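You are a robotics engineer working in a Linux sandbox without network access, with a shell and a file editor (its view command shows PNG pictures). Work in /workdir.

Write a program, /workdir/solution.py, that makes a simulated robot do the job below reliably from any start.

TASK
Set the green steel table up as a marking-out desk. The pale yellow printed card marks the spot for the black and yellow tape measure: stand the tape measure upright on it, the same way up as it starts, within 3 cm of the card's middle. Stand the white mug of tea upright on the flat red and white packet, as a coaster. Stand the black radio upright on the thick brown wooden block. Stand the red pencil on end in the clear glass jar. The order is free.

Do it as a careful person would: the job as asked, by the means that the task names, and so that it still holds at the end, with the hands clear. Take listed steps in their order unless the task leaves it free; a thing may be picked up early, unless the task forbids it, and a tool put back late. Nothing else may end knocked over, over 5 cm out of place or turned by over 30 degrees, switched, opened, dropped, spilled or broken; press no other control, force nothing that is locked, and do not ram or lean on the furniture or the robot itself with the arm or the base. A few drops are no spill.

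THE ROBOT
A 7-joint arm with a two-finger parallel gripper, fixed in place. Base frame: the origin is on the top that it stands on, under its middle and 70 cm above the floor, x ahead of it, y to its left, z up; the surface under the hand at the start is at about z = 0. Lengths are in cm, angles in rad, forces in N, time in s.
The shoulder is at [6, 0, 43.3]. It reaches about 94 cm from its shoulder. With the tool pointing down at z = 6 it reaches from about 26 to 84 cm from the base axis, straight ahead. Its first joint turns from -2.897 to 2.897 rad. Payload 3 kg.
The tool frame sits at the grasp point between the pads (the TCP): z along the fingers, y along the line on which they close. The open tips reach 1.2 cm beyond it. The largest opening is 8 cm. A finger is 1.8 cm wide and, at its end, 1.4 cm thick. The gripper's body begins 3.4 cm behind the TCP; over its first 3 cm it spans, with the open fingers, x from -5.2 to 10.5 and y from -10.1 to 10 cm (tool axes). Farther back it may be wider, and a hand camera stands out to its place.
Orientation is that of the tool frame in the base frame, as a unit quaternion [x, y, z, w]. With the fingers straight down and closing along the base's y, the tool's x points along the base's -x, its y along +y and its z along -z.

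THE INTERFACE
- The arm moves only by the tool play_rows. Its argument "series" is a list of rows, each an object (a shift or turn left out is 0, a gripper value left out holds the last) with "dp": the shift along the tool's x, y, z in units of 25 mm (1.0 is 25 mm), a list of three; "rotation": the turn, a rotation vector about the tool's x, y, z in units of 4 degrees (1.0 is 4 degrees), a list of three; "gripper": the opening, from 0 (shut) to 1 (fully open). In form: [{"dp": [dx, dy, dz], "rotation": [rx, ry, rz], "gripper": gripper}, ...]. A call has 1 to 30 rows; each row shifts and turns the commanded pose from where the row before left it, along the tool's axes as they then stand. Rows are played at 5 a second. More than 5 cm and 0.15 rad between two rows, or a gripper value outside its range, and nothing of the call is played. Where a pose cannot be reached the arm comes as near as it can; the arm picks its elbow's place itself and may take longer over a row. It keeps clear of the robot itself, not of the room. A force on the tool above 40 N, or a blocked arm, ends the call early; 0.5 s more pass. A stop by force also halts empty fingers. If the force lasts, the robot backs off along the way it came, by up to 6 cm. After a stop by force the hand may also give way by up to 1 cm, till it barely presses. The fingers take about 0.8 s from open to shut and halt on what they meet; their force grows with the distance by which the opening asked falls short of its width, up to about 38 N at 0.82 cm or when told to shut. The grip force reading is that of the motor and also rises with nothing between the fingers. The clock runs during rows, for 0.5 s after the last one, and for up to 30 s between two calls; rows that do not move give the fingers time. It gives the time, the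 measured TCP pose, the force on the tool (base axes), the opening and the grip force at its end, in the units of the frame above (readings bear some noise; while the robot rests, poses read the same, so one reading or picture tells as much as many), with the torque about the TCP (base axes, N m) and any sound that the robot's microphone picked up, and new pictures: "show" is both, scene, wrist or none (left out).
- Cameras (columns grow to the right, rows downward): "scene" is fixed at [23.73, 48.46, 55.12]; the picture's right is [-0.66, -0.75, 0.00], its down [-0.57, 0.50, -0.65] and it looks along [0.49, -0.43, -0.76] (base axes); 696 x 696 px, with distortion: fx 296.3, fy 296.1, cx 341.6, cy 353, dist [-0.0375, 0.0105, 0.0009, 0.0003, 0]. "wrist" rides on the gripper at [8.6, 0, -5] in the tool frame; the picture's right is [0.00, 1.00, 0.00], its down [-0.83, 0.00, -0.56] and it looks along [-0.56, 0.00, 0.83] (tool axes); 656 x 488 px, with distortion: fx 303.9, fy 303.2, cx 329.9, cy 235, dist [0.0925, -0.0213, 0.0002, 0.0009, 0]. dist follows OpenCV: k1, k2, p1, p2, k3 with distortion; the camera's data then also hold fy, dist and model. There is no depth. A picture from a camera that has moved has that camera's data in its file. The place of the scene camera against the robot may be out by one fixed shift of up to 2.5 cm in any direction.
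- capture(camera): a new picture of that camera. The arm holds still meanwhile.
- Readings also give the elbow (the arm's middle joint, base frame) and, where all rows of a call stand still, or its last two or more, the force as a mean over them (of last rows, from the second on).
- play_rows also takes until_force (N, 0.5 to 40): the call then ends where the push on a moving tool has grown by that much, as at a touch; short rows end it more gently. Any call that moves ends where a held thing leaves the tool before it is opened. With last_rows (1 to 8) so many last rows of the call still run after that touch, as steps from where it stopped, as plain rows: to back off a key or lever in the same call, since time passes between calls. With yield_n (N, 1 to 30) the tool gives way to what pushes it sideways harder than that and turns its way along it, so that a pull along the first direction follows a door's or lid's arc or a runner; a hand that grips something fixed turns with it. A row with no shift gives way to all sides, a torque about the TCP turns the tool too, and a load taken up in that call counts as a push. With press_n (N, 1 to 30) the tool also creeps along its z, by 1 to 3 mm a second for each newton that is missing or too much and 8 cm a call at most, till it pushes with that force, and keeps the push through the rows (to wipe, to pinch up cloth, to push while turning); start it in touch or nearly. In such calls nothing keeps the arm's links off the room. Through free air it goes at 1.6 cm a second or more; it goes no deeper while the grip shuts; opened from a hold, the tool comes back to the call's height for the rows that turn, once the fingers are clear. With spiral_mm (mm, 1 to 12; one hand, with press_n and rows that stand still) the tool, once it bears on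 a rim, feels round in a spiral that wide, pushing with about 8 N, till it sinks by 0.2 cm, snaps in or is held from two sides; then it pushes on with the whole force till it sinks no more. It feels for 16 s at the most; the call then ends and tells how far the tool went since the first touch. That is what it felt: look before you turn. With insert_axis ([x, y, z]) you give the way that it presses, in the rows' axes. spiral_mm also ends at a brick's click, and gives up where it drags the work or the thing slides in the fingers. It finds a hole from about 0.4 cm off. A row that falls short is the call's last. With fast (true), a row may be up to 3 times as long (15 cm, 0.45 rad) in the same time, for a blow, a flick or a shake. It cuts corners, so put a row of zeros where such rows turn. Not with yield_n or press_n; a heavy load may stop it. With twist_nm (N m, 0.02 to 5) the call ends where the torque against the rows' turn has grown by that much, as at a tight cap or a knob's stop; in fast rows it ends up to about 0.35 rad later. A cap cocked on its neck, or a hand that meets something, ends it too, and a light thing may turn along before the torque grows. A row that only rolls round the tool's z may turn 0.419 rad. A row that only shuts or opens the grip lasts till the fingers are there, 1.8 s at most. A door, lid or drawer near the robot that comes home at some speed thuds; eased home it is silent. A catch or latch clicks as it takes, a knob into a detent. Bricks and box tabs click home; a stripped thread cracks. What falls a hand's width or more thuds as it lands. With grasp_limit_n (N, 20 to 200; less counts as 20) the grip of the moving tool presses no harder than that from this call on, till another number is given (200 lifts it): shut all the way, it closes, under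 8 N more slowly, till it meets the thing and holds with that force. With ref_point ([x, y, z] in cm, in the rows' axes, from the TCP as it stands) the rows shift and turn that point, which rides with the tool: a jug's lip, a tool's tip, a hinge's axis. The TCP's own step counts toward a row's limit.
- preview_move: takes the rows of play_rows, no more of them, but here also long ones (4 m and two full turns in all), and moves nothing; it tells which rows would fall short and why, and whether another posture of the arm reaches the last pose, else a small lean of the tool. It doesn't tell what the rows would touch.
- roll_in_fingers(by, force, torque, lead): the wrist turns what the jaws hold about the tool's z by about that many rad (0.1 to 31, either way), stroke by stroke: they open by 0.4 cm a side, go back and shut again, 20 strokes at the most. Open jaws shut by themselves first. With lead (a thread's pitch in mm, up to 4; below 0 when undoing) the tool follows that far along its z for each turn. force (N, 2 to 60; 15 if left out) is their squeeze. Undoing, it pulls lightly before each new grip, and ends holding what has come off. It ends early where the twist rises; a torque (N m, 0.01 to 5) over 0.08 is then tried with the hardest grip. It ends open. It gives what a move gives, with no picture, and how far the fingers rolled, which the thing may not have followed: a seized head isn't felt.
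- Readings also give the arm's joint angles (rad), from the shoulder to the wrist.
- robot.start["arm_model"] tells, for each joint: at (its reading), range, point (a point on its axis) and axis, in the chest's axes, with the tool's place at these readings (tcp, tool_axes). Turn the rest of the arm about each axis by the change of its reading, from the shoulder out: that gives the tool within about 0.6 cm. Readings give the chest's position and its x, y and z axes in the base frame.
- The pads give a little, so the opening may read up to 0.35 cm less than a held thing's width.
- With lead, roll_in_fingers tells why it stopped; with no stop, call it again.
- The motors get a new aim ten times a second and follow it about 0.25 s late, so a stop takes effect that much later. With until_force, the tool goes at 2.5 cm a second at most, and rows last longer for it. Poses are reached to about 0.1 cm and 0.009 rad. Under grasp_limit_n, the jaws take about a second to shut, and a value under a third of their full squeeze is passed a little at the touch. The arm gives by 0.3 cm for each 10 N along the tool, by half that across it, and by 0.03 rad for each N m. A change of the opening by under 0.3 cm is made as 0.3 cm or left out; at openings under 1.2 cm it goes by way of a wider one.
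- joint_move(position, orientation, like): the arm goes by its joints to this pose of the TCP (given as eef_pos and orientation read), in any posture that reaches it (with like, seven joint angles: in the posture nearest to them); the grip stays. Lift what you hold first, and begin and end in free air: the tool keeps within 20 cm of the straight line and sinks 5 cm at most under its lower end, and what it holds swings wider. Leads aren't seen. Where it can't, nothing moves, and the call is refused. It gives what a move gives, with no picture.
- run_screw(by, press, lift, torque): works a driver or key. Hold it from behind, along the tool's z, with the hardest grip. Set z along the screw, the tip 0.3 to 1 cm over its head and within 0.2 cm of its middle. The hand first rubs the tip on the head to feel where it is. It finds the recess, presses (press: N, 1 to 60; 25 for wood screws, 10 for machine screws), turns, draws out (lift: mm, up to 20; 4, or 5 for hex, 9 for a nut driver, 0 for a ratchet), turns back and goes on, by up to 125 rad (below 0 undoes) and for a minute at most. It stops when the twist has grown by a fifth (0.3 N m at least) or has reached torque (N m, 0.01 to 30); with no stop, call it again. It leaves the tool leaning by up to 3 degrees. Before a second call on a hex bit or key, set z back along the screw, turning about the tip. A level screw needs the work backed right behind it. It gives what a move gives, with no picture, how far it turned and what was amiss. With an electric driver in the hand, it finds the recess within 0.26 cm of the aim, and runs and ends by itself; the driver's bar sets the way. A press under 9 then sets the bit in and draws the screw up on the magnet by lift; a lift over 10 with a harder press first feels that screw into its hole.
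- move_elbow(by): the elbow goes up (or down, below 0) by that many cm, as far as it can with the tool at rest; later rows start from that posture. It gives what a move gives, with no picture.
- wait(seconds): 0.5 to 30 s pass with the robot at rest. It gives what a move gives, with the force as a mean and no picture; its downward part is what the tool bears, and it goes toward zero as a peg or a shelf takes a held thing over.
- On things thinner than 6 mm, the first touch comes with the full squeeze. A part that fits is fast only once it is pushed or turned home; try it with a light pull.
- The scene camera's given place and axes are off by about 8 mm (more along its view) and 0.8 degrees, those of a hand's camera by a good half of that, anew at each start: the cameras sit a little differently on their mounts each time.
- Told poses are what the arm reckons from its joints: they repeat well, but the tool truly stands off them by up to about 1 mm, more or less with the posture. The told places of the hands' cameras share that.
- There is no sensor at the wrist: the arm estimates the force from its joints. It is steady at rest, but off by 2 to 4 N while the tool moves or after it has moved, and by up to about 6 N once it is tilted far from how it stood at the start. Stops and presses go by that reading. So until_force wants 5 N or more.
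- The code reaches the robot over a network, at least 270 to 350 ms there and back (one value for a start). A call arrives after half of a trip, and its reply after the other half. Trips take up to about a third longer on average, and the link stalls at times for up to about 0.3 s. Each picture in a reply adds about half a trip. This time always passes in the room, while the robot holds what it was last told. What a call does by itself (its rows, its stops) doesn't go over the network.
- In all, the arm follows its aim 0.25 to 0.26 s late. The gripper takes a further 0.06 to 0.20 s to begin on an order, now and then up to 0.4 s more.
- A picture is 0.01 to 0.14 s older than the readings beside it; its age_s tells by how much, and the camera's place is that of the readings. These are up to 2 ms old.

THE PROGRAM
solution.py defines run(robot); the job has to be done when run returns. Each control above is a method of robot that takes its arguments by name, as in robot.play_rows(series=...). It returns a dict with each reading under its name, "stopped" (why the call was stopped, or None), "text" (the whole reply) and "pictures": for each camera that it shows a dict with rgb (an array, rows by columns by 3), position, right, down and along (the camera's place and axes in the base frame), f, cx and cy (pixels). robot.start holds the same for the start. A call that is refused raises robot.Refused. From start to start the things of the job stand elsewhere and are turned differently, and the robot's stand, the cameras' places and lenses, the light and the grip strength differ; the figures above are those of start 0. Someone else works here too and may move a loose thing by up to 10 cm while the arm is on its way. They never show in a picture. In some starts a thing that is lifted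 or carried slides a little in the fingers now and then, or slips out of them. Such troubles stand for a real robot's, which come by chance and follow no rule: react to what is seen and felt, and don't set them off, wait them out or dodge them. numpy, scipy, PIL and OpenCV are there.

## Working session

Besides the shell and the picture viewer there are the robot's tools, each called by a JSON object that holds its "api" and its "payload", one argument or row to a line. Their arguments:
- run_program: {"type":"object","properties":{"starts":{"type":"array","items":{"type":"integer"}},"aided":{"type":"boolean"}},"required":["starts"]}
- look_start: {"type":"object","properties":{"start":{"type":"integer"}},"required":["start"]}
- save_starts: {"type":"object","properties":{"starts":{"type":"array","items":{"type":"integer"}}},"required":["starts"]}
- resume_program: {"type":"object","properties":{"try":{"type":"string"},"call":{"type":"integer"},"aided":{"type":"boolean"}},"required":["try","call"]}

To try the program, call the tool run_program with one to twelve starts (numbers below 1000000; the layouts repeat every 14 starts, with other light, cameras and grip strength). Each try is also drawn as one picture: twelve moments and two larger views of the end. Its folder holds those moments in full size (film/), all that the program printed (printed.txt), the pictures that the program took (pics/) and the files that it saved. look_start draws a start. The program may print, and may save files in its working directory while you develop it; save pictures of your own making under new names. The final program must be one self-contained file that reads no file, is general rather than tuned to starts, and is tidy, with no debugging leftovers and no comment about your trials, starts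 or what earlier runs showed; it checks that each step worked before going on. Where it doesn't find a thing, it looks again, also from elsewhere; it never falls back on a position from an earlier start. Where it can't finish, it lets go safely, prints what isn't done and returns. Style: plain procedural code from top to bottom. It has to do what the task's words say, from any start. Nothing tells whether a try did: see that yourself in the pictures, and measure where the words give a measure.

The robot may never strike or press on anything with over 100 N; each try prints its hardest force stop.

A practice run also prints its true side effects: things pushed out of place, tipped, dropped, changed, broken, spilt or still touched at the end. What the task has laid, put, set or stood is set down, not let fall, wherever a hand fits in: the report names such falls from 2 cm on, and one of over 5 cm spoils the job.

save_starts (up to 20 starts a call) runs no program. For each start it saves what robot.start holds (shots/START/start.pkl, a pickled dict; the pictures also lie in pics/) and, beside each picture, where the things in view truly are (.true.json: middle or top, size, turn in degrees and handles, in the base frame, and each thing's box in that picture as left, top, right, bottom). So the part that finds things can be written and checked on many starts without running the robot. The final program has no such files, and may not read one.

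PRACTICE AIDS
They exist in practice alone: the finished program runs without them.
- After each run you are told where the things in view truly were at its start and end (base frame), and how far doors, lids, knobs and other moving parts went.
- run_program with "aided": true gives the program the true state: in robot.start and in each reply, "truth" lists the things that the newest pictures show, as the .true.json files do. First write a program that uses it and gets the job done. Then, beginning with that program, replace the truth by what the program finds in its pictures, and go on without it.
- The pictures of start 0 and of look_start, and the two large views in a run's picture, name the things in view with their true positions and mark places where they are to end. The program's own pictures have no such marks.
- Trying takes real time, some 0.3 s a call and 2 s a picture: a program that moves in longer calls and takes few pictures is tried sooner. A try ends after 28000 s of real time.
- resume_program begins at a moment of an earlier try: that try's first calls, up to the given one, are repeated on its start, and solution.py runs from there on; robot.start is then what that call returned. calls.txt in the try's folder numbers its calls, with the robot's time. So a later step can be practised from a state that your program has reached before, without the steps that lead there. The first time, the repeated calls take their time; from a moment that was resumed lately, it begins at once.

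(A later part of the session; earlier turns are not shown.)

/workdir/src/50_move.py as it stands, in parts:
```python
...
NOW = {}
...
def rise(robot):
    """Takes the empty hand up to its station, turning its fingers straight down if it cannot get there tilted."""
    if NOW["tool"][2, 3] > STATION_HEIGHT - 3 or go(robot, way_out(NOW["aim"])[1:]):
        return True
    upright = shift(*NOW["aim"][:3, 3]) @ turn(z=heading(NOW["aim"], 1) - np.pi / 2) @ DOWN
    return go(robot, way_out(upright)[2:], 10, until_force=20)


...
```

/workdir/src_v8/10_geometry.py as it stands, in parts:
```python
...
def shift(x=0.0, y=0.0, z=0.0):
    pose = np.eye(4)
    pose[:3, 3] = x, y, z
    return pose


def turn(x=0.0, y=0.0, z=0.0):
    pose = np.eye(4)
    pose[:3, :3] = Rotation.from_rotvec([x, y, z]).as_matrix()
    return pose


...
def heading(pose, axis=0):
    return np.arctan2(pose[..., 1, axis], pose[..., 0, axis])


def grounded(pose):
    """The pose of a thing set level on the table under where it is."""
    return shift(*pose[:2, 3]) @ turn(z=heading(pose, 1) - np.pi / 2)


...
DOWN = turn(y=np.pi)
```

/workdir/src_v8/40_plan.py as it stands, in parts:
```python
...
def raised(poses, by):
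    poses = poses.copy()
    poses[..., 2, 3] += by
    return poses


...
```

```bash
cd /workdir; python - <<'E'
p='src/50_move.py'; s=open(p).read()
old='''    upright = shift(*NOW["aim"][:3, 3]) @ turn(z=heading(NOW["aim"], 1) - np.pi / 2) @ DOWN
'''
new='''    upright = raised(grounded(NOW["aim"]), NOW["aim"][2, 3]) @ DOWN
'''
assert old in s; open(p,'w').write(s.replace(old,new))
E
./mk.sh; sed -n 125,260p runs/040_start265/dev.txt | grep -v 'out of reach' | grep -v '^   #' | cut -c1-150 | head -60
```

```text
1634 ../solution.py
  track jar sure q1.07 s2.00 (47.2 -20.8 0.0 y0)
PLAN pencil->jar c4.5 g[-4.5  0.   1.4] ax[ 0.09 -0.   -1.  ] lift11 place(47.5 -21.8 10.4 y105)
  track pencil sure q0.99 s1.53 (64.1 -27.9 0.0 y-46)
  track pencil sure q0.99 s1.38 (64.2 -27.9 0.0 y-46)
  track pencil sure q0.99 s1.28 (64.2 -28.0 0.0 y-46)
PICK pencil True
  track jar sure q0.95 s1.66 (47.1 -20.7 0.0 y0)
  track jar sure q0.00 s0.00 (47.1 -20.7 0.0 y0)
  LOCATE pencil True (46.8 -20.2 5.7 y-63)
  track jar sure q0.00 s0.00 (47.1 -20.7 0.0 y0)
CARRY pencil->jar True dz -0.15
  LOCATE pencil True (47.5 -20.7 5.9 y0)
  track pencil sure q0.00 s0.00 (47.5 -20.7 5.9 y0)
JOB pencil try 5 in_place True cpu 270
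PLAN mug->packet c5.9 g[2.8 2.5 8.3] ax[-0.35  0.35 -0.87] lift5 place(61.0 -45.4 10.8 y128)
  track mug sure q0.83 s0.92 (64.6 -63.4 0.0 y156)
  track mug sure q0.85 s1.00 (64.6 -63.4 0.0 y156)
  track mug sure q0.88 s0.58 (64.6 -63.4 0.0 y156)
PICK mug True
  track packet sure q0.00 s0.02 (64.1 -43.2 0.0 y23)
  track packet sure q0.97 s0.12 (64.1 -43.2 0.0 y23)
  track packet sure q0.79 s0.11 (64.1 -43.2 0.0 y23)
CARRY mug->packet True dz 0.09
  track mug sure q0.79 s2.00 (63.8 -43.4 2.5 y167)
JOB mug try 1 in_place True cpu 293
PLAN radio->block c2.8 g[ 0.   0.  17.1] ax[-0.09  0.   -1.  ] lift8 place(71.8 4.8 23.1 y170)
  track radio sure q0.95 s1.58 (35.3 -6.4 0.0 y-4)
  track radio sure q0.92 s1.30 (35.3 -6.4 0.0 y-4)
  track radio sure q0.94 s0.97 (35.3 -6.2 0.0 y-3)
PICK radio True
  track block sure q0.97 s0.88 (71.9 4.8 0.0 y170)
  track block sure q1.00 s0.64 (71.9 4.9 0.0 y170)
  track block sure q1.00 s0.62 (71.9 4.9 0.0 y170)
CARRY radio->block True dz 0.65
  track radio sure q0.77 s2.00 (70.7 5.9 6.0 y-13)
JOB radio try 1 in_place True cpu 305
PLAN tape->card c0.5 g[-0.   0.   4.5] ax[ 0.  0. -1.] lift2 place(43.3 -54.8 4.6 y178)
  track tape sure q0.91 s1.00 (41.7 -64.9 0.0 y-1)
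  track tape sure q0.95 s1.00 (41.8 -64.9 0.0 y-0)
```

{"api": "run_program", "payload": {
  "starts": [272,273,274,275,276,277,278,279,280,281,282,283]
}}

```text
start 272: the program ran to its end; ended at 368 s after 131 calls; force stops 0; side effects: none; picture: runs/042_start272/film.png
truly, at the start (base frame, cm): tape measure middle [76.3, -8.0, 3.3], turned 45.0 degrees; job card middle [72.9, 15.9, 0.0], turned 43.0 degrees; mug middle [90.6, 11.8, 4.8], turned 172.0 degrees; disc packet middle [81.4, 31.9, 1.3], turned 45.0 degrees; radio middle [30.1, 32.9, 9.6], turned -40.0 degrees; timber offcut middle [42.7, 55.9, 3.0], turned -19.0 degrees; carpenter pencil middle [63.1, 25.7, 0.4], turned 168.0 degrees; brush jar top [61.3, 39.2, 0.4], turned -66.0 degrees
truly, at the end (base frame, cm): tape measure middle [72.9, 16.0, 3.4], turned 58.0 degrees; job card middle [72.9, 15.9, 0.0], turned 43.0 degrees; mug middle [79.5, 31.6, 7.2], turned -162.0 degrees; disc packet middle [81.4, 31.9, 1.2], turned 45.0 degrees; radio middle [43.0, 56.9, 15.6], turned -19.0 degrees; timber offcut middle [42.7, 55.9, 3.0], turned -19.0 degrees; carpenter pencil middle [61.2, 39.4, 5.9], turned 137.0 degrees; brush jar top [61.3, 39.2, 0.4], turned -66.0 degrees; radio tuning knob middle [50.7, 48.8, 11.6], turned to 0.0 degrees (shut 0.0, open 270.0); radio volume knob middle [46.2, 50.3, 11.6], turned to 0.0 degrees (shut 0.0, open 270.0); brush jar middle [61.3, 39.2, 4.5], turned -66.0 degrees
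truly, parts that move: radio tuning knob turns from 0 (shut) to 270 (open) degrees: 0 at the start, 0 to 0 on the way, 0 at the end; radio volume knob turns from 0 (shut) to 270 (open) degrees: 0 at the start, 0 to 0 on the way, 0 at the end

start 273: the program ran to its end; ended at 360 s after 126 calls; force stops 0; side effects: none; picture: runs/042_start273/film.png
truly, at the start (base frame, cm): tape measure middle [15.0, -26.5, 3.3], turned -45.0 degrees; job card middle [61.1, -15.1, 0.0], turned 168.0 degrees; mug middle [33.6, -37.8, 4.8], turned 117.0 degrees; disc packet middle [45.1, -24.2, 1.3], turned 77.0 degrees; radio middle [60.0, 32.4, 9.6], turned 129.0 degrees; timber offcut middle [88.2, 7.7, 3.0], turned -45.0 degrees; carpenter pencil middle [53.6, 15.7, 0.4], turned -101.0 degrees; brush jar top [62.6, 9.4, 0.4], turned -108.0 degrees; brush jar middle [62.6, 9.4, 4.5], turned -108.0 degrees
truly, at the end (base frame, cm): tape measure middle [60.9, -15.0, 3.4], turned -12.0 degrees; job card middle [61.1, -15.1, 0.0], turned 168.0 degrees; mug middle [43.4, -23.0, 7.2], turned 137.0 degrees; disc packet middle [45.1, -24.2, 1.2], turned 77.0 degrees; radio middle [88.9, 6.6, 15.6], turned 133.0 degrees; timber offcut middle [88.2, 7.7, 3.0], turned -45.0 degrees; carpenter pencil middle [62.6, 9.0, 5.9], turned -64.0 degrees; brush jar top [62.6, 9.4, 0.4], turned -108.0 degrees; brush jar middle [62.6, 9.4, 4.5], turned -108.0 degrees

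start 274: the program ran to its end; ended at 351 s after 127 calls; force stops 0; side effects: none; picture: runs/042_start274/film.png
truly, at the start (base frame, cm): tape measure middle [43.5, -46.8, 3.3], turned 0.0 degrees; job card middle [46.4, -33.1, 0.0], turned 154.0 degrees; mug middle [44.4, -57.1, 4.8], turned -3.0 degrees; disc packet middle [66.6, -54.9, 1.3], turned -130.0 degrees; radio middle [40.0, 7.6, 9.6], turned -41.0 degrees; timber offcut middle [69.6, 7.0, 3.0], turned 112.0 degrees; carpenter pencil middle [62.3, -35.7, 0.4], turned 45.0 degrees; brush jar top [56.2, -18.1, 0.4], turned -65.0 degrees; radio tuning knob middle [44.0, -2.8, 5.6], turned to 0.0 degrees (shut 0.0, open 270.0); radio volume knob middle [40.5, 0.3, 5.6], turned to 0.0 degrees (shut 0.0, open 270.0); brush jar middle [56.2, -18.1, 4.5], turned -65.0 degrees
truly, at the end (base frame, cm): tape measure middle [46.5, -33.0, 3.4], turned 4.0 degrees; job card middle [46.4, -33.1, 0.0], turned 154.0 degrees; mug middle [67.9, -55.6, 7.2], turned -27.0 degrees; disc packet middle [66.6, -54.9, 1.2], turned -130.0 degrees; radio middle [70.6, 7.2, 15.6], turned -69.0 degrees; timber offcut middle [69.6, 7.0, 3.0], turned 112.0 degrees; carpenter pencil middle [56.1, -18.1, 5.9], turned -90.0 degrees; radio volume knob middle [67.6, 0.6, 11.6], turned to 0.0 degrees (shut 0.0, open 270.0); radio tuning knob middle [69.2, -3.8, 11.6], turned to 0.0 degrees (shut 0.0, open 270.0); brush jar middle [56.2, -18.1, 4.5], turned -65.0 degrees
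truly, parts that move: radio tuning knob turns from 0 (shut) to 270 (open) degrees: 0 at the start, 0 to 0 on the way, 0 at the end; radio volume knob turns from 0 (shut) to 270 (open) degrees: 0 at the start, 0 to 0 on the way, 0 at the end

start 275: the program ran to its end; ended at 339 s after 114 calls; force stops 0; side effects: none; picture: runs/042_start275/film.png
truly, at the start (base frame, cm): tape measure middle [47.5, -58.7, 3.3], turned 0.0 degrees; job card middle [48.0, -51.8, 0.0], turned 0.0 degrees; mug middle [62.2, -63.9, 4.8], turned -144.0 degrees; disc packet middle [73.2, -48.3, 1.3], turned -47.0 degrees; radio middle [40.6, 1.4, 9.6], turned -79.0 degrees; timber offcut middle [69.5, -15.7, 3.0], turned -74.0 degrees; carpenter pencil middle [46.5, -42.2, 0.4], turned 173.0 degrees; brush jar top [51.6, -25.2, 0.4], turned 55.0 degrees; radio tuning knob middle [37.5, -9.3, 5.6], turned to 0.0 degrees (shut 0.0, open 270.0); radio volume knob middle [36.6, -4.7, 5.6], turned to 0.0 degrees (shut 0.0, open 270.0); brush jar middle [51.6, -25.2, 4.5], turned 55.0 degrees
truly, at the end (base frame, cm): tape measure middle [48.1, -51.8, 3.4], turned 0.0 degrees; job card middle [48.0, -51.8, 0.0], turned 0.0 degrees; mug middle [71.9, -49.3, 7.2], turned -137.0 degrees; disc packet middle [73.2, -48.3, 1.2], turned -47.0 degrees; radio middle [70.1, -15.6, 15.6], turned -75.0 degrees; timber offcut middle [69.5, -15.7, 3.0], turned -74.0 degrees; carpenter pencil middle [51.6, -25.1, 5.9], turned 79.0 degrees; brush jar top [51.6, -25.2, 0.4], turned 55.0 degrees; radio volume knob middle [66.4, -22.0, 11.6], turned to 0.0 degrees (shut 0.0, open 270.0); radio tuning knob middle [67.6, -26.5, 11.6], turned to 0.0 degrees (shut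 0.0, open 270.0); brush jar middle [51.6, -25.2, 4.5], turned 55.0 degrees
truly, parts that move: radio tuning knob turns from 0 (shut) to 270 (open) degrees: 0 at the start, 0 to 0 on the way, 0 at the end; radio volume knob turns from 0 (shut) to 270 (open) degrees: 0 at the start, 0 to 0 on the way, 0 at the end

start 276: the program ran to its end; ended at 331 s after 122 calls; force stops 0; side effects: none; picture: runs/042_start276/film.png
truly, at the start (base frame, cm): tape measure middle [48.1, -31.5, 3.3], turned 0.0 degrees; job card middle [52.7, -60.4, 0.0], turned -66.0 degrees; mug middle [70.7, -49.1, 4.8], turned -144.0 degrees; disc packet middle [70.4, -31.1, 1.3], turned -129.0 degrees; radio middle [43.5, 0.2, 9.6], turned -15.0 degrees; timber offcut middle [77.5, 0.0, 3.0], turned 0.0 degrees; carpenter pencil middle [51.7, -21.5, 0.4], turned 73.0 degrees; brush jar top [66.7, -14.3, 0.4], turned -28.0 degrees; radio tuning knob middle [51.8, -7.3, 5.6], turned to 0.0 degrees (shut 0.0, open 270.0); radio volume knob middle [47.2, -6.1, 5.6], turned to 0.0 degrees (shut 0.0, open 270.0); brush jar middle [66.7, -14.3, 4.5], turned -28.0 degrees
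truly, at the end (base frame, cm): tape measure middle [52.9, -60.3, 3.4], turned -6.0 degrees; job card middle [52.7, -60.4, 0.0], turned -66.0 degrees; mug middle [69.2, -32.5, 7.2], turned -127.0 degrees; disc packet middle [70.4, -31.1, 1.2], turned -129.0 degrees; radio middle [77.7, 0.8, 15.6], turned 0.0 degrees; timber offcut middle [77.5, 0.0, 3.0], turned 0.0 degrees; carpenter pencil middle [67.1, -14.3, 5.9], turned 49.0 degrees; brush jar top [66.7, -14.3, 0.4], turned -28.0 degrees; radio volume knob middle [82.9, -4.3, 11.6], turned to 0.0 degrees (shut 0.0, open 270.0); brush jar middle [66.7, -14.3, 4.5], turned -28.0 degrees; radio tuning knob middle [87.6, -4.2, 11.6], turned to 0.0 degrees (shut 0.0, open 270.0)
truly, parts that move: radio tuning knob turns from 0 (shut) to 270 (open) degrees: 0 at the start, 0 to 0 on the way, 0 at the end; radio volume knob turns from 0 (shut) to 270 (open) degrees: 0 at the start, 0 to 0 on the way, 0 at the end

start 277: the program ran to its end; ended at 341 s after 114 calls; force stops 0; side effects: none; picture: runs/042_start277/film.png
truly, at the start (base frame, cm): tape measure middle [42.3, -42.5, 3.3], turned 0.0 degrees; job card middle [45.0, -37.0, 0.0], turned 0.0 degrees; mug middle [65.7, -54.1, 4.8], turned 86.0 degrees; disc packet middle [62.6, -26.3, 1.3], turned 117.0 degrees; radio middle [35.4, 4.0, 9.6], turned 157.0 degrees; timber offcut middle [63.7, 12.7, 3.0], turned 81.0 degrees; carpenter pencil middle [50.6, -19.0, 0.4], turned -59.0 degrees; brush jar top [39.0, -23.0, 0.4], turned -125.0 degrees
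truly, at the end (base frame, cm): tape measure middle [45.0, -36.8, 3.4], turned 0.0 degrees; job card middle [45.0, -37.0, 0.0], turned 0.0 degrees; mug middle [62.1, -24.4, 7.2], turned 100.0 degrees; disc packet middle [62.6, -26.3, 1.2], turned 117.0 degrees; radio middle [64.5, 12.3, 15.6], turned -100.0 degrees; timber offcut middle [63.7, 12.7, 3.0], turned 81.0 degrees; carpenter pencil middle [39.1, -22.9, 5.9], turned 21.0 degrees; brush jar top [39.0, -23.0, 0.4], turned -125.0 degrees; brush jar middle [39.0, -23.0, 4.5], turned -125.0 degrees; radio tuning knob middle [57.7, 3.4, 11.6], turned to 0.0 degrees (shut 0.0, open 270.0)
truly, parts that move: radio volume knob turns from 0 (shut) to 270 (open) degrees: 0 at the start, 0 to 0 on the way, 0 at the end; radio tuning knob turns from 0 (shut) to 270 (open) degrees: 0 at the start, 0 to 0 on the way, 0 at the end

start 278: the program ran to its end; ended at 362 s after 134 calls; force stops 0; side effects: none; picture: runs/042_start278/film.png
truly, at the start (base frame, cm): tape measure middle [21.9, -62.7, 3.3], turned 0.0 degrees; job card middle [25.3, -38.1, 0.0], turned 64.0 degrees; mug middle [44.3, -63.2, 4.8], turned -38.0 degrees; disc packet middle [44.6, -45.4, 1.3], turned 41.0 degrees; radio middle [29.0, 9.3, 9.6], turned -178.0 degrees; timber offcut middle [67.0, 12.7, 3.0], turned -38.0 degrees; carpenter pencil middle [46.2, -15.7, 0.4], turned 177.0 degrees; brush jar top [67.1, -27.8, 0.4], turned 115.0 degrees; brush jar middle [67.1, -27.8, 4.5], turned 115.0 degrees
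truly, at the end (base frame, cm): tape measure middle [25.4, -38.2, 3.4], turned 4.0 degrees; job card middle [25.3, -38.1, 0.0], turned 64.0 degrees; mug middle [46.1, -46.0, 7.2], turned -18.0 degrees; disc packet middle [44.6, -45.4, 1.2], turned 41.0 degrees; radio middle [67.2, 12.5, 15.6], turned 142.0 degrees; timber offcut middle [67.0, 12.7, 3.0], turned -38.0 degrees; carpenter pencil middle [67.1, -27.8, 5.9], turned 101.0 degrees; brush jar top [67.1, -27.8, 0.4], turned 114.0 degrees; brush jar middle [67.1, -27.8, 4.5], turned 114.0 degrees
truly, parts that move: radio volume knob turns from 0 (shut) to 270 (open) degrees: 0 at the start, 0 to 0 on the way, 0 at the end; radio tuning knob turns from 0 (shut) to 270 (open) degrees: 0 at the start, 0 to 0 on the way, 0 at the end

start 279: the program ran to its end; ended at 338 s after 125 calls; force stops 0; side effects: none; picture: runs/042_start279/film.png
truly, at the start (base frame, cm): tape measure middle [41.8, -64.8, 3.3], turned 0.0 degrees; job card middle [43.3, -54.8, 0.0], turned -62.0 degrees; mug middle [62.9, -62.5, 4.8], turned 155.0 degrees; disc packet middle [64.0, -43.1, 1.3], turned 23.0 degrees; radio middle [35.3, -6.3, 9.6], turned -4.0 degrees; timber offcut middle [71.7, 4.8, 3.0], turned 170.0 degrees; carpenter pencil middle [69.4, -29.8, 0.4], turned 34.0 degrees; brush jar top [47.4, -20.6, 0.4], turned 114.0 degrees; radio tuning knob middle [44.8, -12.1, 5.6], turned to 0.0 degrees (shut 0.0, open 270.0); radio volume knob middle [40.1, -11.8, 5.6], turned to 0.0 degrees (shut 0.0, open 270.0); brush jar middle [47.4, -20.6, 4.5], turned 114.0 degrees
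truly, at the end (base frame, cm): tape measure middle [43.3, -54.9, 3.4], turned -1.0 degrees; job card middle [43.3, -54.8, 0.0], turned -62.0 degrees; mug middle [62.0, -43.3, 7.2], turned 173.0 degrees; disc packet middle [64.0, -43.1, 1.2], turned 23.0 degrees; radio middle [70.7, 6.0, 15.6], turned -12.0 degrees; timber offcut middle [71.7, 4.8, 3.0], turned 170.0 degrees; carpenter pencil middle [47.7, -21.3, 5.9], turned -68.0 degrees; brush jar top [47.4, -20.6, 0.4], turned 114.0 degrees; brush jar middle [47.4, -20.6, 4.5], turned 114.0 degrees
truly, parts that move: radio tuning knob turns from 0 (shut) to 270 (open) degrees: 0 at the start, 0 to 0 on the way, 0 at the end; radio volume knob turns from 0 (shut) to 270 (open) degrees: 0 at the start, 0 to 0 on the way, 0 at the end

start 280: the program ran to its end; ended at 363 s after 129 calls; force stops 0; side effects: none; picture: runs/042_start280/film.png
truly, at the start (base frame, cm): tape measure middle [36.1, -13.2, 3.3], turned -45.0 degrees; job card middle [38.6, 11.3, 0.0], turned -102.0 degrees; mug middle [46.8, -5.3, 4.8], turned 98.0 degrees; disc packet middle [57.6, 7.4, 1.3], turned 50.0 degrees; radio middle [64.3, 43.2, 9.6], turned -45.0 degrees; timber offcut middle [86.1, 19.7, 3.0], turned -45.0 degrees; carpenter pencil middle [49.1, 18.6, 0.4], turned 153.0 degrees; brush jar top [66.4, 16.5, 0.4], turned 6.0 degrees
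truly, at the end (base frame, cm): tape measure middle [38.6, 11.4, 3.4], turned 4.0 degrees; job card middle [38.6, 11.3, 0.0], turned -102.0 degrees; mug middle [56.6, 9.1, 7.2], turned 128.0 degrees; disc packet middle [57.6, 7.4, 1.2], turned 50.0 degrees; radio middle [87.4, 19.8, 15.6], turned -45.0 degrees; timber offcut middle [86.1, 19.7, 3.0], turned -45.0 degrees; carpenter pencil middle [66.5, 16.3, 5.9], turned -56.0 degrees; brush jar top [66.4, 16.5, 0.4], turned 6.0 degrees; brush jar middle [66.4, 16.5, 4.5], turned 6.0 degrees; radio volume knob middle [87.4, 12.5, 11.6], turned to 0.0 degrees (shut 0.0, open 270.0); radio tuning knob middle [90.7, 9.2, 11.6], turned to 0.0 degrees (shut 0.0, open 270.0)
truly, parts that move: radio volume knob turns from 0 (shut) to 270 (open) degrees: 0 at the start, 0 to 0 on the way, 0 at the end; radio tuning knob turns from 0 (shut) to 270 (open) degrees: 0 at the start, 0 to 0 on the way, 0 at the end

start 281: the program ran to its end; ended at 356 s after 123 calls; force stops 0; side effects: none; picture: runs/042_start281/film.png
truly, at the start (base frame, cm): tape measure middle [32.1, -64.9, 3.3], turned 0.0 degrees; job card middle [51.3, -39.7, 0.0], turned 2.0 degrees; mug middle [62.7, -58.4, 4.8], turned 34.0 degrees; disc packet middle [44.7, -27.4, 1.3], turned 177.0 degrees; radio middle [36.6, 10.7, 9.6], turned -65.0 degrees; timber offcut middle [62.8, -3.1, 3.0], turned 81.0 degrees; carpenter pencil middle [25.8, -28.3, 0.4], turned -14.0 degrees; brush jar top [35.0, -13.2, 0.4], turned 62.0 degrees
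truly, at the end (base frame, cm): tape measure middle [51.3, -39.7, 3.4], turned 18.0 degrees; job card middle [51.3, -39.7, 0.0], turned 2.0 degrees; mug middle [45.6, -25.7, 7.2], turned 57.0 degrees; disc packet middle [44.7, -27.4, 1.2], turned 177.0 degrees; radio middle [63.4, -3.2, 15.6], turned -99.0 degrees; timber offcut middle [62.8, -3.1, 3.0], turned 81.0 degrees; carpenter pencil middle [34.8, -12.7, 5.9], turned -60.0 degrees; brush jar top [35.0, -13.2, 0.4], turned 61.0 degrees; radio tuning knob middle [56.7, -12.1, 11.6], turned to 0.0 degrees (shut 0.0, open 270.0); radio volume knob middle [57.5, -7.5, 11.6], turned to 0.0 degrees (shut 0.0, open 270.0); brush jar middle [35.0, -13.2, 4.5], turned 61.0 degrees
truly, parts that move: radio tuning knob turns from 0 (shut) to 270 (open) degrees: 0 at the start, 0 to 0 on the way, 0 at the end; radio volume knob turns from 0 (shut) to 270 (open) degrees: 0 at the start, 0 to 0 on the way, 0 at the end

start 282: the program ran to its end; ended at 373 s after 138 calls; force stops 0; side effects: none; picture: runs/042_start282/film.png
truly, at the start (base frame, cm): tape measure middle [90.4, -3.7, 3.3], turned 45.0 degrees; job card middle [74.0, 11.5, 0.0], turned -9.0 degrees; mug middle [86.6, 2.8, 4.8], turned -139.0 degrees; disc packet middle [79.8, 30.5, 1.3], turned 150.0 degrees; radio middle [25.2, 28.0, 9.6], turned 123.0 degrees; timber offcut middle [48.1, 60.2, 3.0], turned 96.0 degrees; carpenter pencil middle [62.7, 34.3, 0.4], turned 88.0 degrees; brush jar top [64.7, 45.9, 0.4], turned -133.0 degrees; long timber middle [28.2, -19.9, 1.3], turned 46.0 degrees; long timber middle [39.5, -31.2, 1.3], turned 46.0 degrees; long timber middle [16.9, -8.6, 1.3], turned 46.0 degrees
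truly, at the end (base frame, cm): tape measure middle [74.1, 11.6, 3.4], turned 28.0 degrees; job card middle [74.0, 11.5, 0.0], turned -9.0 degrees; mug middle [78.6, 28.9, 7.2], turned -118.0 degrees; disc packet middle [79.8, 30.5, 1.2], turned 150.0 degrees; radio middle [47.6, 60.1, 15.6], turned 96.0 degrees; timber offcut middle [48.1, 60.2, 3.0], turned 96.0 degrees; carpenter pencil middle [64.7, 45.9, 5.9], turned -22.0 degrees; brush jar top [64.7, 45.9, 0.4], turned -133.0 degrees; brush jar middle [64.7, 45.9, 4.5], turned -133.0 degrees; radio volume knob middle [52.2, 65.9, 11.6], turned to 0.0 degrees (shut 0.0, open 270.0); radio tuning knob middle [51.6, 70.5, 11.6], turned to 0.0 degrees (shut 0.0, open 270.0)
truly, parts that move: radio volume knob turns from 0 (shut) to 270 (open) degrees: 0 at the start, 0 to 0 on the way, 0 at the end; radio tuning knob turns from 0 (shut) to 270 (open) degrees: 0 at the start, 0 to 0 on the way, 0 at the end

start 283: the program ran to its end; ended at 418 s after 136 calls; force stops 0; side effects: none; picture: runs/042_start283/film.png
truly, at the start (base frame, cm): tape measure middle [84.1, -10.9, 3.3], turned 45.0 degrees; job card middle [67.3, 8.3, 0.0], turned 53.0 degrees; mug middle [86.2, 9.4, 4.8], turned -49.0 degrees; disc packet middle [72.3, 30.9, 1.3], turned -155.0 degrees; radio middle [22.7, 23.7, 9.6], turned -98.0 degrees; timber offcut middle [39.5, 57.8, 3.0], turned -14.0 degrees; carpenter pencil middle [55.2, 17.5, 0.4], turned 92.0 degrees; brush jar top [55.6, 35.3, 0.4], turned -29.0 degrees; brush jar middle [55.6, 35.3, 4.5], turned -29.0 degrees
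truly, at the end (base frame, cm): tape measure middle [67.5, 8.5, 3.4], turned 53.0 degrees; job card middle [67.3, 8.3, 0.0], turned 53.0 degrees; mug middle [73.6, 29.8, 7.2], turned -36.0 degrees; disc packet middle [72.4, 30.9, 1.2], turned -155.0 degrees; radio middle [39.5, 58.1, 15.6], turned -14.0 degrees; timber offcut middle [39.5, 57.8, 3.0], turned -14.0 degrees; carpenter pencil middle [55.4, 35.2, 5.9], turned 40.0 degrees; brush jar top [55.6, 35.4, 0.4], turned -28.0 degrees; radio tuning knob middle [47.8, 50.6, 11.6], turned to 0.0 degrees (shut 0.0, open 270.0); radio volume knob middle [43.2, 51.8, 11.6], turned to 0.0 degrees (shut 0.0, open 270.0); brush jar middle [55.6, 35.4, 4.5], turned -28.0 degrees
truly, parts that move: radio tuning knob turns from 0 (shut) to 270 (open) degrees: 0 at the start, 0 to 0 on the way, 0 at the end; radio volume knob turns from 0 (shut) to 270 (open) degrees: 0 at the start, 0 to 0 on the way, 0 at the end
```

```bash
cd /workdir; python rep.py 042 | cut -c1-900; cat runs/042_start*/printed.txt | head
```

```text
272 : pencil->jar c6.2 nopick FAIL | radio->block c0.7 dz-0.19 OK | pencil->jar c3.8 dz0.05 OK | mug->packet c6.9 dz0.18 OK | tape->card c0.5 dz-0.05 OK |
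273 : radio->block c3.7 dz-0.31 OK | pencil->jar c6.4 {LOCATE pencil False} dz0.01 OK | mug->packet c1.7 dz0.16 OK | tape->card c1.2 dz0.03 OK |
274 : pencil->jar c3.8 {LOCATE pencil False} dz-0.02 OK | mug->packet c2.6 SLID dz0.18 OK | radio->block c1.6 dz-0.21 OK | tape->card c0.5 dz-0.05 OK |
275 : pencil->jar c3.5 {track(side) radio sure q0.69 s0.75 (40.6 0.4 0.0 y103)} {track(side) radio sure q0.78 s1.19 (40.6 1.5 0.0 y101)} dz-0.31 OK | tape->card c0.4 dz-0.02 OK | mug->packet c4.6 dz0.14 OK | radio->block c1.8 dz-0.19 OK |
276 : radio->block c1.2 dz-0.23 OK | pencil->jar c5.0 dz-0.10 OK | mug->packet c2.7 dz0.19 OK | tape->card c0.7 dz-0.04 OK |
277 : pencil->jar c5.3 dz-0.33 OK | mug->packet c2.9 dz0.15 OK | radio->block c3.7 dz-0.26 OK | tape->card c0.4 dz-0.02 OK |
278 : pencil->jar c3.3 dz-0.20 OK | mug->packet c2.0 dz0.13 OK | radio->block c7.8 dz0.12 OK | tape->card c0.6 dz-0.02 OK |
279 : pencil->jar c3.9 {LOCATE pencil False} dz0.12 OK | mug->packet c5.9 dz0.17 OK | radio->block c2.8 dz0.23 OK | tape->card c0.5 dz-0.04 OK |
280 : pencil->jar c3.5 {LOCATE pencil False} dz-0.01 OK | radio->block c3.3 dz-0.07 OK | mug->packet c1.8 dz0.16 OK | tape->card c0.8 dz-0.03 OK |
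281 : pencil->jar c4.5 {LOCATE pencil False} dz0.63 OK | tape->card c0.5 dz0.00 OK | mug->packet c2.1 dz0.71 OK | radio->block c2.0 dz-0.23 OK |
282 : pencil->jar c4.6 {track pencil UNSURE q0.47 s1.44 (62.7 34.3 0.0 y88)} dz0.04 OK | mug->packet c3.4 dz0.20 OK | radio->block c1.8 dz-0.29 OK | tape->card c7.0 dz0.03 OK |
283 : pencil->jar c3.6 nopick FAIL | pencil->jar c6.2 dz0.03 OK | mug->packet c1.8 dz0.17 OK | radio->block c4.6 dz-0.38 OK | tape->card c0.8 dz-0.01 OK |
```

{"api": "run_program", "payload": {
  "starts": [284,285,286,287,288,289,290,291,292,293,294,295]
}}

```text
start 284: the program ran to its end; ended at 404 s after 141 calls; force stops 0; side effects: none; picture: runs/043_start284/film.png
truly, at the start (base frame, cm): tape measure middle [54.4, -58.4, 3.3], turned 0.0 degrees; job card middle [47.7, -41.0, 0.0], turned -91.0 degrees; mug middle [75.3, -59.6, 4.8], turned 124.0 degrees; disc packet middle [62.5, -38.2, 1.3], turned -86.0 degrees; radio middle [41.9, 12.1, 9.6], turned -174.0 degrees; timber offcut middle [74.1, -5.2, 3.0], turned 105.0 degrees; carpenter pencil middle [39.2, -19.7, 0.4], turned 80.0 degrees; brush jar top [57.6, -15.2, 0.4], turned 83.0 degrees; brush jar middle [57.6, -15.2, 4.5], turned 83.0 degrees; radio volume knob middle [36.2, 16.7, 5.6], turned to 0.0 degrees (shut 0.0, open 270.0); radio tuning knob middle [31.5, 16.2, 5.6], turned to 159.9 degrees (shut 0.0, open 270.0)
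truly, at the end (base frame, cm): tape measure middle [47.8, -40.9, 3.4], turned -1.0 degrees; job card middle [47.7, -41.0, 0.0], turned -91.0 degrees; mug middle [62.2, -36.2, 7.2], turned 110.0 degrees; disc packet middle [62.5, -38.2, 1.2], turned -86.0 degrees; radio middle [73.6, -5.6, 15.6], turned 105.0 degrees; timber offcut middle [74.1, -5.2, 3.0], turned 105.0 degrees; carpenter pencil middle [57.4, -14.7, 5.9], turned 90.0 degrees; brush jar top [57.6, -15.2, 0.4], turned 83.0 degrees; brush jar middle [57.6, -15.2, 4.5], turned 83.0 degrees; radio tuning knob middle [75.9, 5.3, 11.6], turned to 159.9 degrees (shut 0.0, open 270.0)
truly, parts that move: radio volume knob turns from 0 (shut) to 270 (open) degrees: 0 at the start, 0 to 0 on the way, 0 at the end; radio tuning knob turns from 0 (shut) to 270 (open) degrees: 159.9 at the start, 159.9 to 159.9 on the way, 159.9 at the end

start 285: the program ran to its end; ended at 333 s after 122 calls; force stops 0; side effects: none; picture: runs/043_start285/film.png
truly, at the start (base frame, cm): tape measure middle [47.2, 16.6, 3.3], turned 0.0 degrees; job card middle [27.0, 30.7, 0.0], turned 92.0 degrees; mug middle [31.8, 10.3, 4.8], turned 14.0 degrees; disc packet middle [43.8, 37.6, 1.3], turned -118.0 degrees; radio middle [15.0, 75.9, 9.6], turned 0.0 degrees; timber offcut middle [47.0, 74.7, 3.0], turned 0.0 degrees; carpenter pencil middle [25.6, 43.9, 0.4], turned 165.0 degrees; brush jar top [38.5, 54.9, 0.4], turned 178.0 degrees; brush jar middle [38.5, 54.9, 4.5], turned 178.0 degrees; radio volume knob middle [20.2, 70.8, 5.6], turned to 0.0 degrees (shut 0.0, open 270.0); radio tuning knob middle [24.9, 70.8, 5.6], turned to 0.0 degrees (shut 0.0, open 270.0)
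truly, at the end (base frame, cm): tape measure middle [27.1, 30.7, 3.4], turned 31.0 degrees; job card middle [27.0, 30.7, 0.0], turned 92.0 degrees; mug middle [45.6, 38.3, 7.2], turned 14.0 degrees; disc packet middle [43.8, 37.6, 1.2], turned -118.0 degrees; radio middle [47.6, 74.1, 15.6], turned -1.0 degrees; timber offcut middle [47.0, 74.7, 3.0], turned 0.0 degrees; carpenter pencil middle [38.5, 54.3, 5.9], turned -91.0 degrees; brush jar top [38.5, 54.9, 0.4], turned 178.0 degrees; radio volume knob middle [52.7, 68.8, 11.6], turned to 0.0 degrees (shut 0.0, open 270.0); radio tuning knob middle [57.4, 68.8, 11.6], turned to 0.0 degrees (shut 0.0, open 270.0); brush jar middle [38.5, 54.9, 4.5], turned 178.0 degrees
truly, parts that move: radio volume knob turns from 0 (shut) to 270 (open) degrees: 0 at the start, 0 to 0 on the way, 0 at the end; radio tuning knob turns from 0 (shut) to 270 (open) degrees: 0 at the start, 0 to 0 on the way, 0 at the end

start 286: the program ran to its end; ended at 382 s after 149 calls; force stops 0; side effects: none; picture: runs/043_start286/film.png
truly, at the start (base frame, cm): tape measure middle [76.3, -8.0, 3.3], turned 45.0 degrees; job card middle [72.9, 15.9, 0.0], turned 43.0 degrees; mug middle [90.6, 11.7, 4.8], turned 172.0 degrees; disc packet middle [81.4, 31.9, 1.3], turned 45.0 degrees; radio middle [30.1, 32.9, 9.6], turned -41.0 degrees; timber offcut middle [42.7, 55.9, 3.0], turned -19.0 degrees; carpenter pencil middle [63.1, 25.7, 0.4], turned 168.0 degrees; brush jar top [61.3, 39.2, 0.4], turned -66.0 degrees; long timber middle [38.0, -32.7, 1.3], turned 46.0 degrees; long timber middle [26.7, -21.4, 1.3], turned 46.0 degrees
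truly, at the end (base frame, cm): tape measure middle [72.8, 16.0, 3.4], turned 58.0 degrees; job card middle [72.9, 15.9, 0.0], turned 43.0 degrees; mug middle [79.4, 32.1, 7.2], turned 180.0 degrees; disc packet middle [81.4, 31.9, 1.2], turned 45.0 degrees; radio middle [42.9, 56.4, 15.6], turned -20.0 degrees; timber offcut middle [42.7, 55.9, 3.0], turned -19.0 degrees; carpenter pencil middle [62.0, 38.1, 5.7], turned 121.0 degrees; radio tuning knob middle [50.5, 48.2, 11.6], turned to 0.0 degrees (shut 0.0, open 270.0); radio volume knob middle [46.1, 49.8, 11.6], turned to 0.0 degrees (shut 0.0, open 270.0); brush jar middle [61.3, 39.2, 4.5], turned -66.0 degrees
truly, parts that move: radio tuning knob turns from 0 (shut) to 270 (open) degrees: 0 at the start, 0 to 0 on the way, 0 at the end; radio volume knob turns from 0 (shut) to 270 (open) degrees: 0 at the start, 0 to 0 on the way, 0 at the end

start 287: the program ran to its end; ended at 351 s after 130 calls; force stops 0; side effects: none; picture: runs/043_start287/film.png
truly, at the start (base frame, cm): tape measure middle [15.0, -26.5, 3.3], turned -45.0 degrees; job card middle [61.1, -15.1, 0.0], turned 168.0 degrees; mug middle [33.6, -37.8, 4.8], turned 117.0 degrees; disc packet middle [45.1, -24.2, 1.3], turned 77.0 degrees; radio middle [60.0, 32.4, 9.6], turned 129.0 degrees; timber offcut middle [88.2, 7.7, 3.0], turned -45.0 degrees; carpenter pencil middle [53.6, 15.7, 0.4], turned -101.0 degrees; brush jar top [62.6, 9.4, 0.4], turned -108.0 degrees; brush jar middle [62.6, 9.4, 4.5], turned -108.0 degrees
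truly, at the end (base frame, cm): tape measure middle [60.8, -15.1, 3.4], turned -12.0 degrees; job card middle [61.1, -15.1, 0.0], turned 168.0 degrees; mug middle [43.6, -23.2, 7.2], turned 137.0 degrees; disc packet middle [45.1, -24.2, 1.2], turned 77.0 degrees; radio middle [88.6, 6.5, 15.6], turned 131.0 degrees; timber offcut middle [88.2, 7.7, 3.0], turned -45.0 degrees; carpenter pencil middle [63.0, 8.1, 5.8], turned 110.0 degrees; brush jar top [62.7, 9.4, 0.4], turned -108.0 degrees; brush jar middle [62.7, 9.4, 4.5], turned -108.0 degrees

start 288: the program ran to its end; ended at 402 s after 138 calls; force stops 0; side effects: none; picture: runs/043_start288/film.png
truly, at the start (base frame, cm): tape measure middle [43.5, -46.8, 3.3], turned 0.0 degrees; job card middle [46.4, -33.1, 0.0], turned 154.0 degrees; mug middle [44.4, -57.1, 4.8], turned -3.0 degrees; disc packet middle [66.6, -54.9, 1.3], turned -130.0 degrees; radio middle [40.0, 7.6, 9.6], turned -41.0 degrees; timber offcut middle [69.6, 7.0, 3.0], turned 112.0 degrees; carpenter pencil middle [62.3, -35.7, 0.4], turned 45.0 degrees; brush jar top [56.2, -18.1, 0.4], turned -65.0 degrees; brush jar middle [56.2, -18.1, 4.5], turned -65.0 degrees; radio tuning knob middle [44.0, -2.8, 5.6], turned to 0.0 degrees (shut 0.0, open 270.0); radio volume knob middle [40.5, 0.3, 5.6], turned to 0.0 degrees (shut 0.0, open 270.0)
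truly, at the end (base frame, cm): tape measure middle [46.4, -33.1, 3.4], turned 4.0 degrees; job card middle [46.4, -33.1, 0.0], turned 154.0 degrees; mug middle [68.1, -54.3, 7.2], turned 15.0 degrees; disc packet middle [66.6, -54.9, 1.2], turned -130.0 degrees; radio middle [70.1, 7.0, 15.6], turned -68.0 degrees; timber offcut middle [69.6, 7.0, 3.0], turned 112.0 degrees; carpenter pencil middle [56.1, -17.5, 5.9], turned 90.0 degrees; brush jar top [56.2, -18.1, 0.4], turned -65.0 degrees; radio tuning knob middle [69.0, -4.1, 11.6], turned to 0.0 degrees (shut 0.0, open 270.0); radio volume knob middle [67.2, 0.2, 11.6], turned to 0.0 degrees (shut 0.0, open 270.0); brush jar middle [56.2, -18.1, 4.5], turned -65.0 degrees
truly, parts that move: radio tuning knob turns from 0 (shut) to 270 (open) degrees: 0 at the start, 0 to 0 on the way, 0 at the end; radio volume knob turns from 0 (shut) to 270 (open) degrees: 0 at the start, 0 to 0 on the way, 0 at the end

start 289: the program ran to its end; ended at 328 s after 118 calls; force stops 0; side effects: none; picture: runs/043_start289/film.png
truly, at the start (base frame, cm): tape measure middle [47.5, -58.7, 3.3], turned 0.0 degrees; job card middle [48.0, -51.8, 0.0], turned 0.0 degrees; mug middle [62.2, -63.9, 4.8], turned -144.0 degrees; disc packet middle [73.2, -48.3, 1.3], turned -47.0 degrees; radio middle [40.6, 1.4, 9.6], turned -79.0 degrees; timber offcut middle [69.5, -15.7, 3.0], turned -74.0 degrees; carpenter pencil middle [46.5, -42.2, 0.4], turned 173.0 degrees; brush jar top [51.6, -25.2, 0.4], turned 55.0 degrees; brush jar middle [51.6, -25.2, 4.5], turned 55.0 degrees; radio tuning knob middle [37.5, -9.3, 5.6], turned to 0.0 degrees (shut 0.0, open 270.0)
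truly, at the end (base frame, cm): tape measure middle [48.1, -51.8, 3.4], turned 0.0 degrees; job card middle [48.0, -51.8, 0.0], turned 0.0 degrees; mug middle [72.0, -49.3, 7.2], turned -135.0 degrees; disc packet middle [73.2, -48.3, 1.2], turned -47.0 degrees; radio middle [70.0, -15.6, 15.6], turned -74.0 degrees; timber offcut middle [69.5, -15.7, 3.0], turned -74.0 degrees; carpenter pencil middle [51.7, -25.1, 5.9], turned 57.0 degrees; brush jar top [51.6, -25.2, 0.4], turned 55.0 degrees; radio volume knob middle [66.5, -22.1, 11.6], turned to 0.0 degrees (shut 0.0, open 270.0); radio tuning knob middle [67.8, -26.6, 11.6], turned to 0.0 degrees (shut 0.0, open 270.0); brush jar middle [51.6, -25.2, 4.5], turned 55.0 degrees
truly, parts that move: radio tuning knob turns from 0 (shut) to 270 (open) degrees: 0 at the start, 0 to 0 on the way, 0 at the end; radio volume knob turns from 0 (shut) to 270 (open) degrees: 0 at the start, 0 to 0 on the way, 0 at the end

start 290: the program ran to its end; ended at 350 s after 129 calls; force stops 0; side effects: none; picture: runs/043_start290/film.png
truly, at the start (base frame, cm): tape measure middle [48.1, -31.5, 3.3], turned 0.0 degrees; job card middle [52.7, -60.4, 0.0], turned -66.0 degrees; mug middle [70.7, -49.1, 4.8], turned -144.0 degrees; disc packet middle [70.4, -31.1, 1.3], turned -129.0 degrees; radio middle [43.5, 0.2, 9.6], turned -15.0 degrees; timber offcut middle [77.5, 0.0, 3.0], turned 0.0 degrees; carpenter pencil middle [51.7, -21.5, 0.4], turned 73.0 degrees; brush jar top [66.7, -14.3, 0.4], turned -28.0 degrees; radio volume knob middle [47.2, -6.1, 5.6], turned to 0.0 degrees (shut 0.0, open 270.0); radio tuning knob middle [51.8, -7.3, 5.6], turned to 0.0 degrees (shut 0.0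, open 270.0); brush jar middle [66.7, -14.3, 4.5], turned -28.0 degrees
truly, at the end (base frame, cm): tape measure middle [52.7, -60.4, 3.4], turned -21.0 degrees; job card middle [52.7, -60.4, 0.0], turned -66.0 degrees; mug middle [69.1, -32.4, 7.2], turned -128.0 degrees; disc packet middle [70.4, -31.1, 1.2], turned -129.0 degrees; radio middle [77.6, 0.7, 15.6], turned -1.0 degrees; timber offcut middle [77.5, 0.0, 3.0], turned 0.0 degrees; carpenter pencil middle [66.7, -14.3, 5.9], turned -142.0 degrees; brush jar top [66.7, -14.3, 0.4], turned -28.0 degrees; radio volume knob middle [82.8, -4.5, 11.6], turned to 0.0 degrees (shut 0.0, open 270.0); brush jar middle [66.7, -14.3, 4.5], turned -28.0 degrees; radio tuning knob middle [87.5, -4.5, 11.6], turned to 0.0 degrees (shut 0.0, open 270.0)
truly, parts that move: radio volume knob turns from 0 (shut) to 270 (open) degrees: 0 at the start, 0 to 0 on the way, 0 at the end; radio tuning knob turns from 0 (shut) to 270 (open) degrees: 0 at the start, 0 to 0 on the way, 0 at the end

start 291: the program ran to its end; ended at 323 s after 115 calls; force stops 0; side effects: none; picture: runs/043_start291/film.png
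truly, at the start (base frame, cm): tape measure middle [42.3, -42.5, 3.3], turned 0.0 degrees; job card middle [45.0, -37.0, 0.0], turned 0.0 degrees; mug middle [65.7, -54.1, 4.8], turned 86.0 degrees; disc packet middle [62.6, -26.3, 1.3], turned 117.0 degrees; radio middle [35.4, 4.0, 9.6], turned 157.0 degrees; timber offcut middle [63.7, 12.7, 3.0], turned 81.0 degrees; carpenter pencil middle [50.6, -19.0, 0.4], turned -59.0 degrees; brush jar top [39.0, -23.0, 0.4], turned -125.0 degrees; brush jar middle [39.0, -23.0, 4.5], turned -125.0 degrees
truly, at the end (base frame, cm): tape measure middle [45.0, -36.9, 3.4], turned 0.0 degrees; job card middle [45.0, -37.0, 0.0], turned 0.0 degrees; mug middle [62.1, -24.5, 7.2], turned 101.0 degrees; disc packet middle [62.6, -26.3, 1.2], turned 117.0 degrees; radio middle [63.3, 13.4, 15.6], turned 80.0 degrees; timber offcut middle [63.7, 12.7, 3.0], turned 81.0 degrees; carpenter pencil middle [39.0, -23.1, 5.9], turned 14.0 degrees; brush jar top [39.0, -23.0, 0.4], turned -125.0 degrees; brush jar middle [39.0, -23.0, 4.5], turned -125.0 degrees
truly, parts that move: radio volume knob turns from 0 (shut) to 270 (open) degrees: 0 at the start, 0 to 0 on the way, 0 at the end; radio tuning knob turns from 0 (shut) to 270 (open) degrees: 0 at the start, 0 to 0 on the way, 0 at the end

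start 292: the program ran to its end; ended at 403 s after 150 calls; force stops 0; side effects: none; picture: runs/043_start292/film.png
truly, at the start (base frame, cm): tape measure middle [21.9, -62.7, 3.3], turned 0.0 degrees; job card middle [25.3, -38.1, 0.0], turned 64.0 degrees; mug middle [44.3, -63.2, 4.8], turned -38.0 degrees; disc packet middle [44.6, -45.4, 1.3], turned 41.0 degrees; radio middle [29.0, 9.3, 9.6], turned -178.0 degrees; timber offcut middle [67.0, 12.7, 3.0], turned -38.0 degrees; carpenter pencil middle [46.2, -15.7, 0.4], turned 177.0 degrees; brush jar top [67.1, -27.8, 0.4], turned 115.0 degrees; brush jar middle [67.1, -27.8, 4.5], turned 115.0 degrees
truly, at the end (base frame, cm): tape measure middle [25.3, -38.1, 3.4], turned 4.0 degrees; job card middle [25.3, -38.1, 0.0], turned 64.0 degrees; mug middle [46.0, -46.1, 7.2], turned -21.0 degrees; disc packet middle [44.6, -45.4, 1.2], turned 41.0 degrees; radio middle [66.7, 12.4, 15.6], turned 142.0 degrees; timber offcut middle [67.0, 12.7, 3.0], turned -38.0 degrees; carpenter pencil middle [67.1, -27.0, 5.9], turned 87.0 degrees; brush jar top [67.1, -27.8, 0.4], turned 114.0 degrees; brush jar middle [67.1, -27.8, 4.5], turned 114.0 degrees
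truly, parts that move: radio volume knob turns from 0 (shut) to 270 (open) degrees: 0 at the start, 0 to 0 on the way, 0 at the end; radio tuning knob turns from 0 (shut) to 270 (open) degrees: 0 at the start, 0 to 0 on the way, 0 at the end

start 293: the program ran to its end; ended at 319 s after 118 calls; force stops 0; side effects: none; picture: runs/043_start293/film.png
truly, at the start (base frame, cm): tape measure middle [41.8, -64.8, 3.3], turned 0.0 degrees; job card middle [43.3, -54.8, 0.0], turned -62.0 degrees; mug middle [62.9, -62.5, 4.8], turned 155.0 degrees; disc packet middle [64.0, -43.1, 1.3], turned 23.0 degrees; radio middle [35.3, -6.3, 9.6], turned -4.0 degrees; timber offcut middle [71.7, 4.8, 3.0], turned 170.0 degrees; carpenter pencil middle [69.4, -29.8, 0.4], turned 34.0 degrees; brush jar top [47.4, -20.6, 0.4], turned 114.0 degrees; radio volume knob middle [40.1, -11.8, 5.6], turned to 0.0 degrees (shut 0.0, open 270.0); radio tuning knob middle [44.8, -12.1, 5.6], turned to 0.0 degrees (shut 0.0, open 270.0); brush jar middle [47.4, -20.6, 4.5], turned 114.0 degrees
truly, at the end (base frame, cm): tape measure middle [43.3, -54.8, 3.4], turned -1.0 degrees; job card middle [43.3, -54.8, 0.0], turned -62.0 degrees; mug middle [62.1, -43.1, 7.2], turned 172.0 degrees; disc packet middle [64.0, -43.1, 1.2], turned 23.0 degrees; radio middle [71.1, 5.6, 15.6], turned -8.0 degrees; timber offcut middle [71.7, 4.8, 3.0], turned 170.0 degrees; carpenter pencil middle [47.4, -20.7, 5.9], turned -94.0 degrees; brush jar top [47.4, -20.6, 0.4], turned 114.0 degrees; brush jar middle [47.4, -20.6, 4.5], turned 114.0 degrees
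truly, parts that move: radio volume knob turns from 0 (shut) to 270 (open) degrees: 0 at the start, 0 to 0 on the way, 0 at the end; radio tuning knob turns from 0 (shut) to 270 (open) degrees: 0 at the start, 0 to 0 on the way, 0 at the end

start 294: the program ran to its end; ended at 388 s after 138 calls; force stops 0; side effects: none; picture: runs/043_start294/film.png
truly, at the start (base frame, cm): tape measure middle [36.1, -13.2, 3.3], turned -45.0 degrees; job card middle [38.6, 11.3, 0.0], turned -102.0 degrees; mug middle [46.8, -5.3, 4.8], turned 98.0 degrees; disc packet middle [57.6, 7.4, 1.3], turned 50.0 degrees; radio middle [64.3, 43.2, 9.6], turned -45.0 degrees; timber offcut middle [86.1, 19.7, 3.0], turned -45.0 degrees; carpenter pencil middle [49.1, 18.6, 0.4], turned 153.0 degrees; brush jar top [66.4, 16.5, 0.4], turned 6.0 degrees; brush jar middle [66.4, 16.5, 4.5], turned 6.0 degrees
truly, at the end (base frame, cm): tape measure middle [38.6, 11.3, 3.4], turned 3.0 degrees; job card middle [38.6, 11.3, 0.0], turned -102.0 degrees; mug middle [56.7, 9.1, 7.2], turned 126.0 degrees; disc packet middle [57.6, 7.4, 1.2], turned 50.0 degrees; radio middle [86.6, 19.7, 15.6], turned -45.0 degrees; timber offcut middle [86.1, 19.7, 3.0], turned -45.0 degrees; carpenter pencil middle [66.5, 16.3, 5.9], turned -57.0 degrees; brush jar top [66.4, 16.5, 0.4], turned 6.0 degrees; brush jar middle [66.4, 16.5, 4.5], turned 6.0 degrees; radio volume knob middle [86.6, 12.4, 11.6], turned to 0.0 degrees (shut 0.0, open 270.0); radio tuning knob middle [89.9, 9.1, 11.6], turned to 0.0 degrees (shut 0.0, open 270.0)
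truly, parts that move: radio volume knob turns from 0 (shut) to 270 (open) degrees: 0 at the start, 0 to 0 on the way, 0 at the end; radio tuning knob turns from 0 (shut) to 270 (open) degrees: 0 at the start, 0 to 0 on the way, 0 at the end

start 295: the program ran to its end; ended at 411 s after 140 calls; force stops 0; side effects: none; picture: runs/043_start295/film.png
truly, at the start (base frame, cm): tape measure middle [32.1, -64.9, 3.3], turned 0.0 degrees; job card middle [51.3, -39.7, 0.0], turned 2.0 degrees; mug middle [62.7, -58.4, 4.8], turned 34.0 degrees; disc packet middle [44.7, -27.4, 1.3], turned 177.0 degrees; radio middle [36.6, 10.7, 9.6], turned -65.0 degrees; timber offcut middle [62.8, -3.1, 3.0], turned 81.0 degrees; carpenter pencil middle [25.8, -28.3, 0.4], turned -14.0 degrees; brush jar top [35.0, -13.2, 0.4], turned 62.0 degrees; brush jar middle [35.0, -13.2, 4.5], turned 62.0 degrees; radio tuning knob middle [36.0, -0.4, 5.6], turned to 0.0 degrees (shut 0.0, open 270.0); radio volume knob middle [34.1, 3.8, 5.6], turned to 0.0 degrees (shut 0.0, open 270.0)
truly, at the end (base frame, cm): tape measure middle [51.3, -39.7, 3.4], turned 32.0 degrees; job card middle [51.3, -39.7, 0.0], turned 2.0 degrees; mug middle [45.5, -26.0, 7.2], turned 57.0 degrees; disc packet middle [44.7, -27.4, 1.2], turned 177.0 degrees; radio middle [63.5, -3.2, 15.6], turned -99.0 degrees; timber offcut middle [62.8, -3.1, 3.0], turned 81.0 degrees; carpenter pencil middle [35.2, -13.3, 5.9], turned 119.0 degrees; brush jar top [35.0, -13.2, 0.4], turned 61.0 degrees; radio tuning knob middle [56.9, -12.1, 11.6], turned to 0.0 degrees (shut 0.0, open 270.0); radio volume knob middle [57.6, -7.5, 11.6], turned to 0.0 degrees (shut 0.0, open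 270.0); brush jar middle [35.0, -13.2, 4.5], turned 61.0 degrees
truly, parts that move: radio tuning knob turns from 0 (shut) to 270 (open) degrees: 0 at the start, 0 to 0 on the way, 0 at the end; radio volume knob turns from 0 (shut) to 270 (open) degrees: 0 at the start, 0 to 0 on the way, 0 at the end
```

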